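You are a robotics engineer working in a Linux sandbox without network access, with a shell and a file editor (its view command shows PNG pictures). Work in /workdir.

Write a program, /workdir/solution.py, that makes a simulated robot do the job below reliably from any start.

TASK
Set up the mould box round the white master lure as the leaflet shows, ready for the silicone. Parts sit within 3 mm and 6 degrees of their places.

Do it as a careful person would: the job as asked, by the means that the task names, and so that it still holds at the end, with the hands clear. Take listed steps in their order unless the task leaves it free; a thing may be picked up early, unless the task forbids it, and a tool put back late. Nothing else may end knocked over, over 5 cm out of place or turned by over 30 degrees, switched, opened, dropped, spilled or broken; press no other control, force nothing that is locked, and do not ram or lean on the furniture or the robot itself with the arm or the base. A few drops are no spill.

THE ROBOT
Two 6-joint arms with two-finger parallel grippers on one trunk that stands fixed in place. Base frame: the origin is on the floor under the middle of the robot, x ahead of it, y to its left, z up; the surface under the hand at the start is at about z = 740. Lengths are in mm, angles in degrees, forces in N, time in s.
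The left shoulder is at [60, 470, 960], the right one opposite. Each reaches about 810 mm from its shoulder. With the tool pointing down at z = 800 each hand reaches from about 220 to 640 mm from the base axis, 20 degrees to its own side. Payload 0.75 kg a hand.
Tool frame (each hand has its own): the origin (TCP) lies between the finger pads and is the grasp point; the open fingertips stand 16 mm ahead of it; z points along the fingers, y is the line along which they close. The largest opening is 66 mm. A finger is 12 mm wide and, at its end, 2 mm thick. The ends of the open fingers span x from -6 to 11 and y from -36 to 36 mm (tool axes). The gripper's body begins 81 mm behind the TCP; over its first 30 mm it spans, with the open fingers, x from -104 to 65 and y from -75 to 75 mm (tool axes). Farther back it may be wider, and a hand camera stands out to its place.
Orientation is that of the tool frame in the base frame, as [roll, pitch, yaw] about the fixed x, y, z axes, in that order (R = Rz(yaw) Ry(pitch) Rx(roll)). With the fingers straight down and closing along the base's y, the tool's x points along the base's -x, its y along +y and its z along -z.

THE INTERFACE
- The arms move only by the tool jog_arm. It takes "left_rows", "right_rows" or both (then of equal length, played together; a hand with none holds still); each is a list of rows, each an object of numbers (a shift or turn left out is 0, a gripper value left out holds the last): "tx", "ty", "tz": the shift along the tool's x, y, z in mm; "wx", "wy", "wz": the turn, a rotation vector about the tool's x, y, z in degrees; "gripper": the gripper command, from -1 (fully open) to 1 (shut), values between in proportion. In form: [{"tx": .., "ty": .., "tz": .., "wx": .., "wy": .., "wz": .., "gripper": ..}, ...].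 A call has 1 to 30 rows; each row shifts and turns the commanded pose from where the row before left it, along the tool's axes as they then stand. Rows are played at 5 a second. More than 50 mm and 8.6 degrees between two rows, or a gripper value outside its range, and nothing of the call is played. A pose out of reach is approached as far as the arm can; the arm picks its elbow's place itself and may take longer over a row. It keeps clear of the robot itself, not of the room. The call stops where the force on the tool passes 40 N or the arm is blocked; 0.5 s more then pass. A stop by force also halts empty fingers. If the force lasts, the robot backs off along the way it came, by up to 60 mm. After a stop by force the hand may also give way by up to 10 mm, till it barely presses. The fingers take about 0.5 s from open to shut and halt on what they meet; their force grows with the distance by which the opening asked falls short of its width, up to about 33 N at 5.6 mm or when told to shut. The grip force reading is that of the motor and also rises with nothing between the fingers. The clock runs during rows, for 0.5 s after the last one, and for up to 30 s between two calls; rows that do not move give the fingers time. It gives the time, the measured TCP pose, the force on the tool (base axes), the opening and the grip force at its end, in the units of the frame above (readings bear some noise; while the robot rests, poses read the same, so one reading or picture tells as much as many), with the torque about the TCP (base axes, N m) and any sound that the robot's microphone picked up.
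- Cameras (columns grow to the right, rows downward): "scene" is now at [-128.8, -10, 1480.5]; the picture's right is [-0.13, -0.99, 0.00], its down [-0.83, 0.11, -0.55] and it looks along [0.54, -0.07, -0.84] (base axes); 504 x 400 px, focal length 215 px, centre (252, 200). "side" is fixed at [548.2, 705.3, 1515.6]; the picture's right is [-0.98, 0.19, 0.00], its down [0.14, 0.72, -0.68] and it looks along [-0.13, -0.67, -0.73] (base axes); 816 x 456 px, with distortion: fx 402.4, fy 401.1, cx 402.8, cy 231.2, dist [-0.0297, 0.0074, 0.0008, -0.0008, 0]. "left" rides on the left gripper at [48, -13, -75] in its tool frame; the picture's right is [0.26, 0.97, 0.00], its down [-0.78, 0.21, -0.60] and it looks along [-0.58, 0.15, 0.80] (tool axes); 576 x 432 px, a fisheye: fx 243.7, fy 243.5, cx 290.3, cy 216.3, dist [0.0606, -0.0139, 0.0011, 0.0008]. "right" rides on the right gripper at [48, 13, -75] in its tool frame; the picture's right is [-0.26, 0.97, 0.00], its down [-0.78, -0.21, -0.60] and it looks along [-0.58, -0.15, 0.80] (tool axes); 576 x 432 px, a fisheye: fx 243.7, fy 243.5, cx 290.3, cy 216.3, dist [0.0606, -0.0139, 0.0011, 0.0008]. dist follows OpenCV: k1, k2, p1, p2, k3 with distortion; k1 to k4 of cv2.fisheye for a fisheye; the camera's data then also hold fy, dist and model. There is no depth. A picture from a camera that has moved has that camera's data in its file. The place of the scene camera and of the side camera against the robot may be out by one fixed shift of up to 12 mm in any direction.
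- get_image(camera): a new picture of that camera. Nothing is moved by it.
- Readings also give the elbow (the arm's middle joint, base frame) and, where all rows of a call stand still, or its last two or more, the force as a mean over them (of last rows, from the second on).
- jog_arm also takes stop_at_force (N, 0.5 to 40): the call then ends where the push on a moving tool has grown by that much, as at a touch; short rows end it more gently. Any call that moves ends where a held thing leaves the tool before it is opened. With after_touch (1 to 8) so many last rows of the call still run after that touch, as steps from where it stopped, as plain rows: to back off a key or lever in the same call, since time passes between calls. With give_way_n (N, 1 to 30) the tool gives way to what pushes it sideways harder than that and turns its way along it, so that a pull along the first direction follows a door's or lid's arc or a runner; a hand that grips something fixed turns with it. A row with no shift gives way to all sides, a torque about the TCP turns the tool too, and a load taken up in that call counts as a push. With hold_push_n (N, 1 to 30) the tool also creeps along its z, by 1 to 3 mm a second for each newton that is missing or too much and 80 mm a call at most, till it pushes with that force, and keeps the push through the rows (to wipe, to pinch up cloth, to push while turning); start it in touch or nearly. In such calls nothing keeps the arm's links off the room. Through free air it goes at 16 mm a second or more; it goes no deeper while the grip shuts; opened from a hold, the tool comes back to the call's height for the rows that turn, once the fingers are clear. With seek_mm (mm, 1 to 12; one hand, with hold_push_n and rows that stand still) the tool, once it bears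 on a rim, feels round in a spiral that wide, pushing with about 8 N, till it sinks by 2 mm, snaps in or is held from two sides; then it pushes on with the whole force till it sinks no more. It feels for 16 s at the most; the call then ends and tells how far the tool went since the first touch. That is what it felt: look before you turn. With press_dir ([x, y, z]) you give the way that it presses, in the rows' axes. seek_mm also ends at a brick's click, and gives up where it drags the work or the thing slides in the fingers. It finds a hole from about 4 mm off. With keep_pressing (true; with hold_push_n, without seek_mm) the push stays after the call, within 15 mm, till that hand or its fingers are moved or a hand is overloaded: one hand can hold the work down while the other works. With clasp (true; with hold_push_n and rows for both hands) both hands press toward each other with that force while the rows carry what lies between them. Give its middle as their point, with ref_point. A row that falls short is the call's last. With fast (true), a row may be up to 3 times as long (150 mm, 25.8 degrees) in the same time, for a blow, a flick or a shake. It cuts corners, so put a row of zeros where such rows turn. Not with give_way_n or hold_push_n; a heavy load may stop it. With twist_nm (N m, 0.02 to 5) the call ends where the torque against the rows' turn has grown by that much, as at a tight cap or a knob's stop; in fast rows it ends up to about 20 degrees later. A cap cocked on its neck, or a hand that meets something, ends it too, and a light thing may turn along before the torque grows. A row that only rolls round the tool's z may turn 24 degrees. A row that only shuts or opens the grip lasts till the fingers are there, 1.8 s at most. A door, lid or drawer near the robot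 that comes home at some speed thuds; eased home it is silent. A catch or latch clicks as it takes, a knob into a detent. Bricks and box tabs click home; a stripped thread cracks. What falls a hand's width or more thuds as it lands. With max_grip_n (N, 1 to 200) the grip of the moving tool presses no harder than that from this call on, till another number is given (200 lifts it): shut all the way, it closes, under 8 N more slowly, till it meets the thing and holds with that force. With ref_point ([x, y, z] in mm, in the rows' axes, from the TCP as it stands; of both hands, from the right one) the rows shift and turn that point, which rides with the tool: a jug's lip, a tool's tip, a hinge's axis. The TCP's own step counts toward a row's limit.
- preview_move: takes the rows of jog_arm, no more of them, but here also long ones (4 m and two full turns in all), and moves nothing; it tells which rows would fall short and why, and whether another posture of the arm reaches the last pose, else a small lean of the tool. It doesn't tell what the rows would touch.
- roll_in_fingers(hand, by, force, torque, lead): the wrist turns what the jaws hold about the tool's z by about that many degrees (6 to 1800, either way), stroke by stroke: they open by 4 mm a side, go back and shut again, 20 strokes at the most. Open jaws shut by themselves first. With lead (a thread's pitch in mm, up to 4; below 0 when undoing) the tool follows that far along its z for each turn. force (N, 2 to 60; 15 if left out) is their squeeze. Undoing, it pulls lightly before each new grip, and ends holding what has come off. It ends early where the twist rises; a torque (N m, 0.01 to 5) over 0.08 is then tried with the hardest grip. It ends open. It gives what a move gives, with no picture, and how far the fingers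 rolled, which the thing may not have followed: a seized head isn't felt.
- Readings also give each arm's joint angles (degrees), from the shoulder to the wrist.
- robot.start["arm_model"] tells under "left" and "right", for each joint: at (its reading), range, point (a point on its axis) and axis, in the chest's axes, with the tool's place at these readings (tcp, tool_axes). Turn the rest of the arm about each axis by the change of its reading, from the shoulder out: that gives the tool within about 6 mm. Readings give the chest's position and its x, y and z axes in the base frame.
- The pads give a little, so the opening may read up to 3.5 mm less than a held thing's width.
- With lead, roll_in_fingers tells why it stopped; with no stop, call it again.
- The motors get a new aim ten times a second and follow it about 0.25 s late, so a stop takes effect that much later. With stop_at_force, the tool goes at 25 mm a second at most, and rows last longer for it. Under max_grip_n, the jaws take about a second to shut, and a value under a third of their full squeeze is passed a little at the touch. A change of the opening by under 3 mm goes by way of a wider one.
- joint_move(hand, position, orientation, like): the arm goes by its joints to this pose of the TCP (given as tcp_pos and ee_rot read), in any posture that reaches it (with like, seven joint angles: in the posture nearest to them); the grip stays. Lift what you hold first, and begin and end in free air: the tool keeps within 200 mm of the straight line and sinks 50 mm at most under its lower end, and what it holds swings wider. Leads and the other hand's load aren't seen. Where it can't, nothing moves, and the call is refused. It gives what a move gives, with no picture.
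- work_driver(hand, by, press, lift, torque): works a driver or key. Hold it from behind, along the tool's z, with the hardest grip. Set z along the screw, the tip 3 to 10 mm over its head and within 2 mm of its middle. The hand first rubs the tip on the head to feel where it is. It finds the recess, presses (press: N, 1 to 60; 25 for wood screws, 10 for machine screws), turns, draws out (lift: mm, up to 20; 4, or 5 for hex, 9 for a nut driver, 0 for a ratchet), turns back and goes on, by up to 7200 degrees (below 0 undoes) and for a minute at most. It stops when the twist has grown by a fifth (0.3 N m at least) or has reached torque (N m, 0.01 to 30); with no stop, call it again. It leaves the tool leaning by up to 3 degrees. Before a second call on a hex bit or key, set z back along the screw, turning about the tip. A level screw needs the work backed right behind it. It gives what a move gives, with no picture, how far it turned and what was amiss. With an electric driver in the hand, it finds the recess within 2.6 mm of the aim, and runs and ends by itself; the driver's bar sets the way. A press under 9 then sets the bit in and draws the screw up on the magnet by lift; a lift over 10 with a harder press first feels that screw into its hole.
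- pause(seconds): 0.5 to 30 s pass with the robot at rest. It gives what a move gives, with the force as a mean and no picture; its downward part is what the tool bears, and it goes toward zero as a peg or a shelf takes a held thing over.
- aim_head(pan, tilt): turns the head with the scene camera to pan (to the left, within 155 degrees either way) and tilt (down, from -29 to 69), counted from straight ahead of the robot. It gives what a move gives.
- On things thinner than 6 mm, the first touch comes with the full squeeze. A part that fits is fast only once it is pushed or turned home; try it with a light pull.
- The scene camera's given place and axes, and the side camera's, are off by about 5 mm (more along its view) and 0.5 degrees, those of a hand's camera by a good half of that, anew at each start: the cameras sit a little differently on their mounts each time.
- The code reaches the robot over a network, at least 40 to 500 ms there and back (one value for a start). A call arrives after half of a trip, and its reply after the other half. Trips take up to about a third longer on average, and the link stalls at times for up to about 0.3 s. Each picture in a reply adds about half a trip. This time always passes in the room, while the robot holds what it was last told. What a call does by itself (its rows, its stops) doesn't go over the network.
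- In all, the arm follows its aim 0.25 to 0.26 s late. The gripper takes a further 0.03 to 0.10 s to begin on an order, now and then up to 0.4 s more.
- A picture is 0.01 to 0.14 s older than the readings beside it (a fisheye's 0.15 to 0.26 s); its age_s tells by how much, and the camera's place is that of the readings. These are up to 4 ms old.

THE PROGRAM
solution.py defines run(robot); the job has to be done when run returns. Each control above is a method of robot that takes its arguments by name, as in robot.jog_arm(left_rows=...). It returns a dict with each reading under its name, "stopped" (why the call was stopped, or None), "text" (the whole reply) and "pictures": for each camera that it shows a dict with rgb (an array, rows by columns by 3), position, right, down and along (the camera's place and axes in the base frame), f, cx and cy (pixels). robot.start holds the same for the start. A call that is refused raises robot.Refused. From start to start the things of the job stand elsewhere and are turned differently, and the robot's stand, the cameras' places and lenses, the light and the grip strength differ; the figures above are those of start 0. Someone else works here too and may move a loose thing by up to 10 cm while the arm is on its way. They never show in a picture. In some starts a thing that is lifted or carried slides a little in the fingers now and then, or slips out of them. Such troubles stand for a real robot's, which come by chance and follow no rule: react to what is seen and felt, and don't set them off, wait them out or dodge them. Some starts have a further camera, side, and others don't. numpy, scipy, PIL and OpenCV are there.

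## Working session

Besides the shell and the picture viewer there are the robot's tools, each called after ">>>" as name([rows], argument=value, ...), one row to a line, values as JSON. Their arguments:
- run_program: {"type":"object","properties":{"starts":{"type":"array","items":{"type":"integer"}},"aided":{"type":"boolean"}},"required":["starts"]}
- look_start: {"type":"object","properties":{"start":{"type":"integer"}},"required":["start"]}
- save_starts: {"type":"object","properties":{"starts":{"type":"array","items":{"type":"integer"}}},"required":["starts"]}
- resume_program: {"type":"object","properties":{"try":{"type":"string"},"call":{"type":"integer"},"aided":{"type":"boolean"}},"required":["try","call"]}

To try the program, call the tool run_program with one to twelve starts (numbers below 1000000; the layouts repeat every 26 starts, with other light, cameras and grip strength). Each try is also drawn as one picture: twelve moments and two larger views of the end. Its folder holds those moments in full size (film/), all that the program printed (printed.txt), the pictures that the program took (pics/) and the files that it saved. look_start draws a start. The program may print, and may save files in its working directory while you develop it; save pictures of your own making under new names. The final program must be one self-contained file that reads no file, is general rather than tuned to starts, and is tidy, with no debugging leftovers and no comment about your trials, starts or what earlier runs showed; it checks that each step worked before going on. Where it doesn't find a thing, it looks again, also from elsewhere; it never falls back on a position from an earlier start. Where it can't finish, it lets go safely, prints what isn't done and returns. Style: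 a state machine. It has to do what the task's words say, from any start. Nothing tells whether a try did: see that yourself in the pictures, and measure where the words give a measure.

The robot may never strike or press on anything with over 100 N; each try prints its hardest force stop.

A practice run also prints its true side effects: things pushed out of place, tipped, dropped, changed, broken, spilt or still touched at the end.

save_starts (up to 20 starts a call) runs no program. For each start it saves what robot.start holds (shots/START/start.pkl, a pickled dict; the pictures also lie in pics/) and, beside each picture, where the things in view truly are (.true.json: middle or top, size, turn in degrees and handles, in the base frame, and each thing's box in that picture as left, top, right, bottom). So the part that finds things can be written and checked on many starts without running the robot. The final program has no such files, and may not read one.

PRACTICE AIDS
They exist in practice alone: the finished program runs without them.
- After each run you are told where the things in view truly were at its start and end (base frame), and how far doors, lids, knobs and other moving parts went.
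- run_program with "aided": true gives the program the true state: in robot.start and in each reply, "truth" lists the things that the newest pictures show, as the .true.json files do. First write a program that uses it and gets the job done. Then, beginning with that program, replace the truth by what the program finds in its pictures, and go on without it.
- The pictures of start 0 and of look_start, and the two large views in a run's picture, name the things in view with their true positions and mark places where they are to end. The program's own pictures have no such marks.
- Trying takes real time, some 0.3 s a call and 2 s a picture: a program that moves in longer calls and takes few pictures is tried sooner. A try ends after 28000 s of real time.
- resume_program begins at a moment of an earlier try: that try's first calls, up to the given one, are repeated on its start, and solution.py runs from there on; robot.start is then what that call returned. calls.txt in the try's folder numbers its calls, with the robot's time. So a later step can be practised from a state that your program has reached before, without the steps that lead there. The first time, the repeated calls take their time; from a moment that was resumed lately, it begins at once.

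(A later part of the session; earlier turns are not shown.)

```bash
cd /workdir && ls && wc -l parts/*.py && cat build.sh
```

```text
__pycache__
build.sh
exp
parts
pics
runs
shots
solution.py
src
start0
tmp
   169 parts/10_math.py
   156 parts/20_shapes.py
   104 parts/25_parts.py
   173 parts/30_vision.py
   221 parts/40_scene.py
   176 parts/50_arm.py
    92 parts/55_calibration.py
   242 parts/57_finder.py
   320 parts/60_planner.py
   562 parts/70_job.py
   112 parts/90_dev.py
  2327 total
#!/bin/bash
cd /workdir; if [ "$1" = final ]; then cat parts/[0-8]*.py > solution.py; else cat parts/[0-9]*.py > solution.py; echo "DEV.update($1)" >> solution.py; fi; python3 -m py_compile solution.py && wc -l solution.py
```

```bash
cd /workdir && cat parts/70_job.py
```

```text
# ---------------------------------------------------------------- the job

State = enum.Enum('State', 'SURVEY CHOOSE SEARCH APPROACH GRASP CARRY HAND_OVER SEAT SET_DOWN CHECK ALIGN INSPECT RECOVER FINISH DONE')
FIRST_LOOKS = ((300, 470, 960, 0, -5), (500, 460, 940, 0, 5), (540, 300, 950, 0, 15), (470, 150, 940, 10, 10),
               (330, 170, 950, 10, -5), (390, 320, 940, 0, -5))
COUNTS = collections.Counter(place.kind for places in places_in_order() for place in places)
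MOST_CHOICES, MOST_SETBACKS, MOST_TAPS, MOST_CARRIES, MOST_ALIGNINGS = 120, 24, 10, 4, 4
LOOSE_GRIP, LIGHT_GRIP = 2, 8
FIRM, SLIDING = (1, .5, 1, 1, 1.5, 1), (4, .5, 5, 1, 10, 1)
# The bed's way into its recess: x, y and z of its leading corner from the seat, then its roll and pitch.
TUCK = ((-3.5, -3.5, 5, 4, 2), (-3.5, -3.5, -3, 4, 2), (3.5, -3.5, -5, 4, 1), (3.5, 3, -5, 3, 0), (3, 3, -5, 0, 0))
# A wall's way into its grooves: x of its leading corner from the seat, z from the post's top, the share of its pitch,
# and the end that has to be in line with its groove before going on.
FEED = ((4.5, 4, 1, 0), (4.5, -7, 1, -1), (-4, -8, 1, 0), (-4, -7, 0, 1), (0, -9, 0, 0))


def misfit(kind, T, seat):
    """The shift, and the turn about its middle, that bring a part to the nearest form of its seat."""
    if kind.name == 'peg':
        return np.r_[seat[:3, 3] - T[:3, 3], rotvec(turn_onto(T[:3, 2], seat[:3, 2]))]
    turn = min((rotvec((seat @ S)[:3, :3] @ T[:3, :3].T) for S in kind.symmetries), key=norm)
    return np.r_[seat[:3, 3] - T[:3, 3], turn]


def foot_moves(kind, T, off):
    """How far a step moves the underside of a part sideways, and how far down, at the most."""
    foot = kind.cloud @ T[:3, :3].T
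    moves = off[:3] + np.cross(np.radians(off[3:]), foot[foot[:, 2] < foot[:, 2].min() + 5])
    return norm(moves[:, :2], axis=1).max(), -moves[:, 2].min()


def coverage(scene, views, points, but=()):
    """How well each point has been seen: 1 for each clear view from near by."""
    things = scene.things(but)
    return sum((view.sees(points, things) * np.minimum(300 / norm(points - view.eye, axis=1), 1) ** 4 for view in views), np.zeros(len(points)))


class Job:
    def __init__(self, robot):
        self.robot, self.scene = robot, Scene()
        self.arms = [Arm(robot, hand) for hand in HANDS]
        self.arm, self.calibration, self.drift = self.arms[0], None, np.eye(4)
        self.part, self.place, self.take, self.spot, self.passed = None, None, None, None, False
        self.leave, self.seat_pose, self.astray = None, None, 0.
        self.choices, self.setbacks, self.carries, self.alignings = 0, 0, 0, 0
        self.unsure, self.doubted, self.wanted, self.sought, self.lost = False, [], None, set(), {}

    def run(self):
        state = State.SURVEY
        while state is not State.DONE:
            try:
                state = getattr(self, state.name.lower())()
            except (Setback, self.robot.Refused) as trouble:
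                print(f'{state.name}: {trouble}')
                self.setbacks, self.unsure = self.setbacks + 1, True
                state = State.RECOVER if self.setbacks < MOST_SETBACKS + 4 else State.FINISH

    # ---- moving and looking

    def other(self, arm):
        return self.arms[arm is self.arms[0]]

    def in_way(self, arm):
        """Everything that the arm could run into."""
        other = self.other(arm)
        return self.scene.things([arm.part, other.part]) + other.things()

    def go(self, arm, goal, **options):
        self.arm = arm
        if not arm.follow(route(self.in_way(arm), arm, goal), **options):
            raise Setback('the arm was stopped on its way')

    def travel(self, arm, tool):
        other = self.other(arm)
        if not other.part and np.abs(other.joints - other.home).max() > 5:
            self.go(other, other.home, rest=0)
        self.go(arm, arm.joints_for(tool))

    def slide(self, tool, **options):
        if not self.arm.slide(tool, **options):
            raise Setback('the hand was stopped')

    def look_at(self, points, distances, arms=None, but=()):
        found = viewpoint(self.scene, arms or self.arms, points, distances, but)
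        if not found:
            raise Setback('there is no place to look from')
        self.travel(*found)
        self.arm.grip(FULLY_OPEN)
        return self.arm.look()

    def look_over(self, points, views, count, distances=(200, 280), but=()):
        """Adds views of those points that have been seen least."""
        for _ in range(count):
            seen = coverage(self.scene, views, points, but)
            views.append(self.look_at(points[seen <= max(.5, np.percentile(seen, 25))], distances, but=but))

    def table_points(self):
        """Points a little above whatever is on the table."""
        points = apply(self.scene.pose_of('room'), list(itertools.product(range(15, 500, 35), range(80, 1170, 35), [22])))
        points[:, 2] += (Obstacles([self.scene.fixtures['plate']]).floor(points) > 0) * 32
        return points[Obstacles(self.scene.things()).distance(points) > 8]

    def calibrate(self, views, tries=0):
        """Takes the views into the calibration, or into the best borne out of so many fresh ones."""
        landmarks = self.calibration.landmarks
        fresh = [Calibration(self.arms, landmarks).take_in(views) for _ in range(tries)]
        self.calibration = max(fresh, key=lambda calibration: calibration.support) if fresh else self.calibration.take_in(views)
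        self.calibration.adopt()
        self.scene.fixtures.update({name: (shape, self.calibration.pose_of(name)) for name, shape in LANDMARKS.items()})
        self.scene.parts = [Part(kind, self.scene.pose_of('walls board') @ T, 'walls board') for kind, T in RACK]

    def around(self, but):
        """The things near the plate, where the working arm sees them."""
        return [(shape, self.drift @ T) for shape, T in self.scene.things(['room', 'robot', *but])]

    def anchor(self, view):
        """Finds the plate in a view; the drift then leads from the scene to where this arm sees it."""
        plate, arm, (shape, seated) = self.scene.pose_of('plate'), view.arm, self.scene.assembly()
        blockers = self.around(['plate', arm.part, *seated]) + ([(arm.part.kind.shape, view.tool @ arm.hold)] if arm.part else [])
        T, match = self.drift @ plate, Match(plate)
        for scale, tries in ((1, 1), (1, 2), (3, 3)):
            if match.score < .8:
                spread = upright_spread(T, scale * np.array([2.5, 2.5, 1.5, .5, .5, .7]))
                match = max(match, locate(shape, T, [view], spread, blockers, tries), key=merit)
        if match.score < .55 or match.count < 50:
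            return False
        moved = gap(plate, match.pose) * FLAT
        if norm(moved * (1, 1, 0, 0, 0, 2)) > (6 if arm.part else 2.5):
            self.scene.move('plate', plate @ step(moved))
        self.drift = match.pose @ inv(self.scene.pose_of('plate'))
        return True

    def on_plate(self, view):
        """The view, placed by where it shows the plate."""
        self.anchor(view)
        view = copy.copy(view)
        view.pose = inv(self.drift) @ view.pose
        return view

    def forget(self, part):
        self.lost[part.kind] = part.pose[:3, 3]
        self.sought.discard(part.kind)
        self.scene.parts.remove(part)

    def judge(self, part, views):
        """The match for a part that should be in its place, and whether it is there."""
        sigmas = (3, 1, .5, 3, 1, 1) if part.kind.name == 'lure' else (1.5, 1.5, 1, 1.5, 1.5, 1.5)
        match = locate(part.kind.shape, part.pose, views, spread_about(part.pose, part.pose, sigmas), self.scene.things([part]), tries=3)
        off = misfit(part.kind, match.pose, part.pose)
        aside, raised_by = foot_moves(part.kind, part.pose, off)
        sunk = part.kind.name != 'bed' or (aside < 2 and raised_by < 1.4)
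        return match, match.score > .35 and norm(off[:3]) < 3 and norm(off[3:]) < 6 and sunk

    def take_back(self, part, match):
        """Counts a part as loose again."""
        if part.place:
            part.place.part, part.place = None, None
        part.on = None
        if match.score > .5:
            part.pose = match.pose
        else:
            self.forget(part)

    # ---- gripping

    def come_up(self, stop, way):
        """Brings the open hand in front of its grip, back along the given way, and takes a view."""
        arm, hover = stop.arm, shift(way * RISE) @ stop.tool
        roomy = Obstacles(self.in_way(arm)).from_fingers([hover], FULLY_OPEN) > 10
        if not roomy:
            arm.grip(stop.opening)
        self.travel(arm, hover)
        arm.grip(FULLY_OPEN if roomy else stop.opening)
        return arm.look()

    def close_on(self, stop, way):
        """Goes the rest of the way and grips; returns how the part may now lie in the fingers, or nothing if they missed it."""
        arm, part = stop.arm, self.part
        arm.grip(stop.opening)
        for distance in (30, 16, 5, 0):
            self.slide(shift(way * distance) @ stop.tool, free=distance > 5)
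        blockers = self.scene.things([part]) + self.other(arm).things()[:3]
        match = locate(part.kind.shape, stop.pose, [arm.look()], upright_spread(stop.pose, (1.5, 1.5, .5, .5, .5, 1)), blockers)
        seen = (match.pose if match.score > .4 else stop.pose) @ inv(stop.pose) @ stop.tool
        for opening in (0, min(FULLY_OPEN, stop.width + 10), 0) if stop.askew.any() else (0,):
            arm.grip(opening)
        if not max(stop.width - 6, 1.5) < arm.opening < min(stop.width + 5 + norm(stop.askew) / 2, FULLY_OPEN - 1):
            return []
        off = at_tip(gap(arm.tool @ shift(TIP), seen @ shift(TIP)) * (1, 0, 1, 0, 1, 0))
        holds = [off @ at_tip(-stop.askew * share) @ inv(stop.grip) for share in np.linspace(0, 1, 1 + int(norm(stop.askew) / 4))]
        arm.part, arm.width, arm.hold, arm.gripped, part.on = part, stop.width, holds[0], holds[0], None
        return holds

    def fit_hold(self, view, hold, sigmas, tries=2):
        T, part = view.tool @ hold, self.arm.part
        return locate(part.kind.shape, T, [view], spread_about(T, view.tool @ shift(TIP), sigmas), self.around([part]), tries)

    def check_hold(self, view):
        """Measures how the part lies in the fingers; it counts as having slid only where the picture plainly says so."""
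        arm = self.arm
        if not arm.holding:
            raise Setback('the part is no longer in the fingers')
        firm = self.fit_hold(view, arm.gripped, FIRM)
        pivots = (0,) if firm.score > .55 else (0, 20, -20, 45, -45)
        slid = max((self.fit_hold(view, at_tip(np.r_[0, 0, 0, 0, pivot, 0]) @ arm.gripped, SLIDING, 4) for pivot in pivots), key=merit)
        if slid.score > firm.score + .2 + 2 / (firm.count + 1) and slid.count > firm.count / 2:
            arm.hold = arm.gripped = inv(view.tool) @ slid.pose
        elif firm.score > .3:
            arm.hold = inv(view.tool) @ firm.pose

    def let_go(self):
        arm = self.arm
        arm.grip(self.leave.opening)
        arm.part = None
        self.slide(shift(0, 0, RISE) @ arm.tool)

    def withdraw(self, arm):
        """Takes the empty hand away from the other one."""
        for tool in drawn_back(arm, arm.tool):
            arm.slide(tool)

    # ---- seating

    def observe_seat(self):
        view = self.arm.look()
        self.check_hold(view)
        self.anchor(view)
        return self.drift @ self.scene.base_of(self.place) @ self.seat_pose

    def offset(self, T):
        """The step that would bring the held part to the pose."""
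        return misfit(self.part.kind, self.arm.tool @ self.arm.hold, T)

    def tool_for(self, T, height):
        """The tool pose that holds the part so high over the pose."""
        return nudge(self.arm.tool @ self.arm.hold, self.offset(shift(0, 0, height) @ T)) @ inv(self.arm.hold)

    def hover(self, T, height):
        for _ in range(3):
            if not self.arm.poise(self.tool_for(T, height)):
                raise Setback('the hand was stopped')
            off = self.offset(shift(0, 0, height) @ T)
            if foot_moves(self.part.kind, T, off)[0] < .9 and abs(off[2]) < 2:
                break

    def sink(self, T, start):
        """Lowers the part lightly toward the pose, rim by rim, until it is held up."""
        kind = self.part.kind
        levels = sorted([rim - 4 for rim in kind.rims] + [36, 27, 18] * kind.wall + [-2], reverse=True)
        for level in (level for level in levels if level < start):
            clear = self.place.outward(self.scene.pose_of('plate')) * 1.2 * (kind.wall and 0 < level < 20)
            self.slide(self.tool_for(shift(clear) @ T, level), free=False)
            if kind.wall and level > 0:
                self.check_hold(self.arm.look())
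            if -self.offset(T)[2] > level + 2.3 + kind.wall:
                break

    def feed_in(self, seat):
        """Leads a wall's near corner down beside its post and into the groove, then its far corner; tells whether both went in."""
        kind, arm = self.part.kind, self.arm
        half, _, low = np.abs(kind.cloud).max(0)
        corner = shift(-half, 0, 5 - low)
        if -self.offset(seat)[2] < kind.rims[0] + 3:
            self.slide(self.tool_for(seat, kind.rims[0] + 8))
        for x, z, share, end in FEED:
            T = seat @ corner @ pose(ry(-kind.pitch * share), (x, 0, kind.rims[0] + z)) @ inv(corner)
            for _ in range(3):
                self.slide(T @ inv(arm.hold), free=end < 0 or z > 0)
                _, aside, above = apply(inv(T) @ arm.tool @ arm.hold, (end * half, 0, 0))
                if not end or abs(aside) < .9 and above < 2.5:
                    break
            if end and above > 4.5:
                return False
        return True

    def tap_in(self, seat):
        """Lowers the part until it enters, taking new aim each time that it meets a rim."""
        kind, stands = self.part.kind, []
        height = kind.rims[0]
        for tap in range(MOST_TAPS):
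            if norm(gap(shift(TIP), self.arm.hold @ self.leave.grip @ shift(TIP))) > 10:
                raise Setback(f'the {kind.name} has slid in the fingers')
            target = shift(rz(137 * tap) @ X * .15 * tap * (tap > 2)) @ seat
            if not kind.wall or height < kind.rims[0]:
                self.hover(target, height + 3)
                self.sink(target, height)
            elif self.feed_in(target):
                self.sink(target, height - 10)
            seat = self.observe_seat()
            height = -self.offset(seat)[2]
            stands += [height] * int(height < kind.rims[-1] - 1.5)
            if height < kind.rims[-1] / (2 + 2 * kind.wall) + kind.drop or len(stands) > 2 and np.ptp(stands[-3:]) < 1.5:
                return
            height = kind.rims[0] if tap % 4 == 3 else min([rim for rim in kind.rims if rim > height - 3] or kind.rims[:1])
        self.place = None
        raise Setback(f'the {kind.name} would not go into its place')

    def tuck_in(self, seat):
        """Leads the bed in by its far corner, loosely held: along to the end of the recess, over to its side, and flat."""
        along, across, _ = -np.sign(apply(inv(seat), shoulder(self.arm.hand)))
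        corner = shift(100 * along, 29 * across, -BED_TOP)
        for count, (x, y, z, roll, pitch) in enumerate(TUCK):
            T = seat @ corner @ pose(rx(-roll * across) @ ry(pitch * along), (x * along, y * across, z)) @ inv(corner)
            self.slide(T @ inv(self.arm.hold), free=z > 0)
            if count == 1:
                self.arm.grip(0, LOOSE_GRIP)

    # ---- the states

    def survey(self):
        views = []
        for arm in self.arms:
            arm.settle(arm.home)
        for arm in self.arms:
            own, side = [], HANDS[arm.hand]
            for x, y, z, yaw, lean in FIRST_LOOKS:
                arm.follow([inverse(arm.hand, pose(rz(side * yaw) @ ry(-lean) @ DOWN, (x, -side * y, z)))])
                own.append(arm.look())
            arm.follow([arm.home], rest=0)
            calibrate_mount(arm, own)
            arm.tint = table_tint([arm.place_view(view) for view in own])
            views += own
        self.calibration = Calibration(self.arms, rough_landmarks(views))
        self.calibrate(views)
        find_surroundings(self.scene, [view.arm.place_view(view) for view in views])
        plate = apply(self.scene.pose_of('plate'), PLATE.creases[::8, :3])
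        views += [self.look_at(plate, (200, 280), [arm], ['plate']) for arm in self.arms for _ in range(2)]
        self.calibrate(views, 3)
        find_surroundings(self.scene, [view.arm.place_view(view) for view in views])
        points = self.table_points()
        for _ in range(6):
            unseen = points[coverage(self.scene, views, points) < .8]
            if len(unseen) < 6:
                break
            views.append(self.look_at(unseen, (220, 280)))
            self.calibrate(views[-1:])
        views = [view.arm.place_view(view) for view in views]
        for kind in COUNTS:
            if not kind.wall:
                self.scene.parts += [Part(kind.name, match.pose) for match in find_parts(self.scene, kind, views, COUNTS[kind])]
        return State.CHOOSE

    def choose(self):
        self.choices += 1
        if self.choices > MOST_CHOICES or self.setbacks > MOST_SETBACKS:
            return State.FINISH
        if self.doubted:
            self.part = self.doubted.pop()
            self.place = self.part.place
            return State.CHECK
        if self.unsure:
            return State.INSPECT
        places = self.scene.next_places()
        if not places:
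            return State.FINISH
        for self.wanted in COUNTS:
            if self.wanted not in self.sought and len(self.scene.parts_of(self.wanted)) < COUNTS[self.wanted]:
                return State.SEARCH
        self.wanted = places[0].kind
        parts = [part for part in self.scene.parts_of(self.wanted) if not part.place]
        if not parts:
            return State.SEARCH
        errand = plan(self.scene, self.arms, parts, places) or plan_clearing(self.scene, self.arms, parts[0])
        if not errand:
            self.forget(parts[0])
            raise Setback(f'no way was found to move the {self.wanted.name}')
        self.part, self.place, self.take, self.spot, self.passed = errand
        self.drift, self.carries = np.eye(4), 0
        return State.APPROACH

    def search(self):
        kind, views, points = self.wanted, [], self.table_points()
        self.sought.add(kind)
        near = norm(points - self.lost.get(kind, np.inf), axis=1) < 140
        for region, looks, least in [(points[near], 3, .55)] * int(near.any()) + [(points, 4, .55), (points, 4, .5), (points, 4, .42)]:
            self.look_over(region, views, looks)
            missing = COUNTS[kind] - len(self.scene.parts_of(kind))
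            found = [match for match in find_parts(self.scene, kind, views, missing, (False, True)) if match.score > least]
            self.scene.parts += [Part(kind.name, match.pose) for match in found]
            if len(found) == missing:
                return State.CHOOSE
        print(f'A {kind.name} was not found.')
        self.setbacks += 5
        return State.CHOOSE

    def approach(self):
        part, planned, view = self.part, self.part.pose, self.come_up(self.take, Z)
        match = relocate(self.scene, part, [view], 1.2 if part.on == 'walls board' and follow_board(self.scene, part.on, view) else 3.5)
        if match.score < (.5 if part.kind.wall else .4):
            self.forget(part)
            print(f'The {part.kind.name} is not where it was.')
            return State.CHOOSE
        moved = misfit(part.kind, planned, match.pose)
        part.pose = nudge(planned, moved)
        self.take = self.take._replace(pose=part.pose @ inv(planned) @ self.take.pose)
        return State.GRASP if norm(moved[:3]) < 7 and norm(moved[3:]) < 12 else State.CHOOSE

    def grasp(self):
        arm, holds = self.arm, self.close_on(self.take, Z)
        if not holds:
            self.forget(self.part)
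            raise Setback(f'the {self.part.kind.name} was not gripped')
        self.slide(shift(0, 0, RISE) @ arm.tool)
        view = arm.look()
        if len(holds) > 1:
            arm.gripped = inv(view.tool) @ max((self.fit_hold(view, hold, (1, 1, 1, 1.5, 1.5, 1.5)) for hold in holds), key=merit).pose
        self.check_hold(view)
        return State.CARRY

    def carry(self):
        """Takes the part to its seat if the hand can; else to the other hand or to a spot on the table."""
        arm, part, kind = self.arm, self.part, self.part.kind
        around, held = Obstacles(self.scene.things([part])), Stop(arm, None, inv(arm.hold), None, arm.width, None)
        self.carries += 1
        if self.place and self.spot is None and self.carries <= MOST_CARRIES:
            seats = self.scene.seats(self.place)
            self.leave = not self.passed and Station(kind, seats, [arm], around, LEAVING, held).cheapest()
            if self.leave:
                self.travel(arm, shift(0, 0, kind.rise) @ self.leave.tool)
                return State.SEAT
            if self.passed or kind.wall:
                seat = Station(kind, seats, self.arms, around, LEAVING)
                _, _, self.leave, take = plan_hand_over(self.scene, part, [(0, held)], self.other(arm), seat)
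                if take:
                    self.travel(arm, self.leave.tool)
                    self.take = take
                    return State.HAND_OVER
        self.leave = self.spot is not None and Station(kind, [self.spot], [arm], around, LEAVING, held).cheapest()
        self.leave = self.leave or Station(kind, free_spots(self.scene, part), [arm], around, LEAVING, held).cheapest()
        if not self.leave:
            raise Setback(f'there is no spot for the {kind.name}')
        self.travel(arm, shift(0, 0, RISE) @ self.leave.tool)
        return State.SET_DOWN

    def hand_over(self):
        giver, kind = self.arm, self.part.kind
        self.check_hold(giver.look())
        take = self.take._replace(pose=giver.tool @ giver.hold @ inv(self.leave.pose) @ self.take.pose)
        way = -take.tool[:3, 2]
        self.travel(take.arm, drawn_back(take.arm, take.tool)[1])
        view = self.come_up(take, way)
        match = locate(kind.shape, take.pose, [view], upright_spread(take.pose, (2.5, 2.5, 2.5, 1, 1, 1)), giver.things()[:3], 4)
        if match.score < .4 or not self.close_on(take._replace(pose=match.pose), way):
            raise Setback(f'the other hand did not get hold of the {kind.name}')
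        giver.grip(self.leave.opening)
        giver.part, self.passed = None, False
        self.withdraw(giver)
        self.check_hold(take.arm.look())
        return State.CARRY

    def seat(self):
        part = self.part
        self.seat_pose = inv(self.scene.base_of(self.place)) @ self.leave.pose
        self.slide(self.tool_for(self.observe_seat(), part.kind.rims[0] + 9))
        (self.tuck_in if part.kind.name == 'bed' else self.tap_in)(self.observe_seat())
        part.pose, part.on = self.scene.base_of(self.place) @ self.seat_pose, 'plate'
        self.let_go()
        return State.CHECK

    def set_down(self):
        arm, spot = self.arm, self.leave.pose
        self.check_hold(arm.look())
        for height in (16, 5, -2):
            self.slide(self.tool_for(spot, height), free=height > 5)
        self.part.pose, self.place = shift(-self.offset(spot)[:2], 0) @ spot, None
        self.let_go()
        return State.CHECK

    def check(self):
        part, place, kind, view = self.part, self.place, self.part.kind, self.arm.look()
        if not place:
            match = relocate(self.scene, part, [view], 3)
            if match.score < (.5 if kind.wall else .4):
                self.forget(part)
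                raise Setback(f'the {kind.name} did not stay where it was set down')
            part.pose = match.pose
            return State.CHOOSE
        match, seated = self.judge(part, [self.on_plate(view)])
        if not seated or part.place or kind.name == 'lure':
            view = self.look_at(apply(part.pose, kind.cloud), np.array([120, 160]) + kind.shape.radius / 2, but=[part])
            match, seated = self.judge(part, [self.on_plate(view)])
        self.astray = gap(part.pose, match.pose)[0]
        if kind.name == 'lure' and match.score > .5 and 1.6 < abs(self.astray) < 9 and self.alignings < MOST_ALIGNINGS:
            return State.ALIGN
        if not seated:
            self.take_back(part, match)
            raise Setback(f'the {kind.name} does not sit in its place')
        if kind.name == 'bed' and not part.place:
            part.pose = part.pose @ step(gap(part.pose, match.pose) * FLAT / 2)
        newly, part.place, place.part = not part.place, place, part
        self.unsure = self.unsure or newly and not self.scene.next_places()
        return State.CHOOSE

    def align(self):
        """Slides the lure along its cavity, held lightly just above the bed."""
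        part, seat = self.part, self.part.pose
        stop = Station(part.kind, [seat], self.arms, Obstacles(self.scene.things([part])), LEAVING).cheapest()
        self.alignings += 1 if stop else MOST_ALIGNINGS
        if stop:
            self.anchor(self.come_up(stop, Z))
            arm, along = stop.arm, seat[:3, 0] * self.astray
            over = apply(inv(seat) @ stop.tool, FINGER_CLOUD)[:, 2].min() + LURE_RISE
            arm.grip(stop.opening)
            for height in (20, 6, 0):
                self.slide(shift(along + Z * (height - over)) @ self.drift @ stop.tool, free=height > 5)
            arm.grip(0, LIGHT_GRIP)
            self.slide(shift(-along) @ arm.tool, free=False)
            self.leave = stop
            self.let_go()
        return State.CHECK

    def inspect(self):
        placed, views = [part for part in self.scene.parts if part.place], []
        self.look_over(apply(self.scene.pose_of('plate'), PLATE.creases[::8, :3]), views, 2, (190, 250), ['plate', *placed])
        self.drift = np.eye(4)
        if not any(self.anchor(view) for view in views):
            self.look_over(self.table_points(), views, 4)
            find_plate(self.scene, views)
            raise Setback('the plate is not where it was')
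        views = [self.on_plate(view) for view in views]
        self.unsure, self.doubted = False, [part for part in placed if not self.judge(part, views)[1]]
        return State.CHOOSE

    def recover(self):
        if 'room' not in self.scene.fixtures:
            return State.SURVEY
        meeting = norm(self.arms[0].tool[:3, 3] - self.arms[1].tool[:3, 3]) < 200
        for arm in self.arms:
            if arm.part and not arm.holding:
                arm.part.pose = arm.tool @ arm.hold
                self.scene.dropped.add(arm.part.kind)
                self.forget(arm.part)
                arm.part = None
            if not arm.part and (meeting or arm is self.arm):
                arm.grip(min(FULLY_OPEN, arm.opening + 8))
                if meeting:
                    self.withdraw(arm)
        arm = self.arm = next((arm for arm in self.arms if arm.part), self.arm)
        arm.slide(arm.tool_at(raised(arm, arm.joints, CRUISE)))
        arm.settle(arm.joints)
        self.spot = None
        return State.CARRY if arm.part else State.CHOOSE

    def finish(self):
        arm = self.arm
        if arm.part:
            points = apply(arm.tool @ arm.hold, arm.part.kind.cloud)
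            drop = (points[:, 2] - np.maximum(Obstacles(self.scene.things([arm.part])).floor(points), TABLE)).min()
            arm.slide(shift(0, 0, -drop) @ arm.tool, free=False)
            arm.grip(min(FULLY_OPEN, arm.opening + 10))
            arm.part = None
        for arm in self.arms:
            arm.slide(arm.tool_at(raised(arm, arm.joints, CRUISE + 40)))
            arm.follow([arm.home])
        for place in self.scene.places:
            if not place.part:
                print(f'Not done: a {place.kind.name} is not in its place.')
        return State.DONE


def run(robot):
    Job(robot).run()
```

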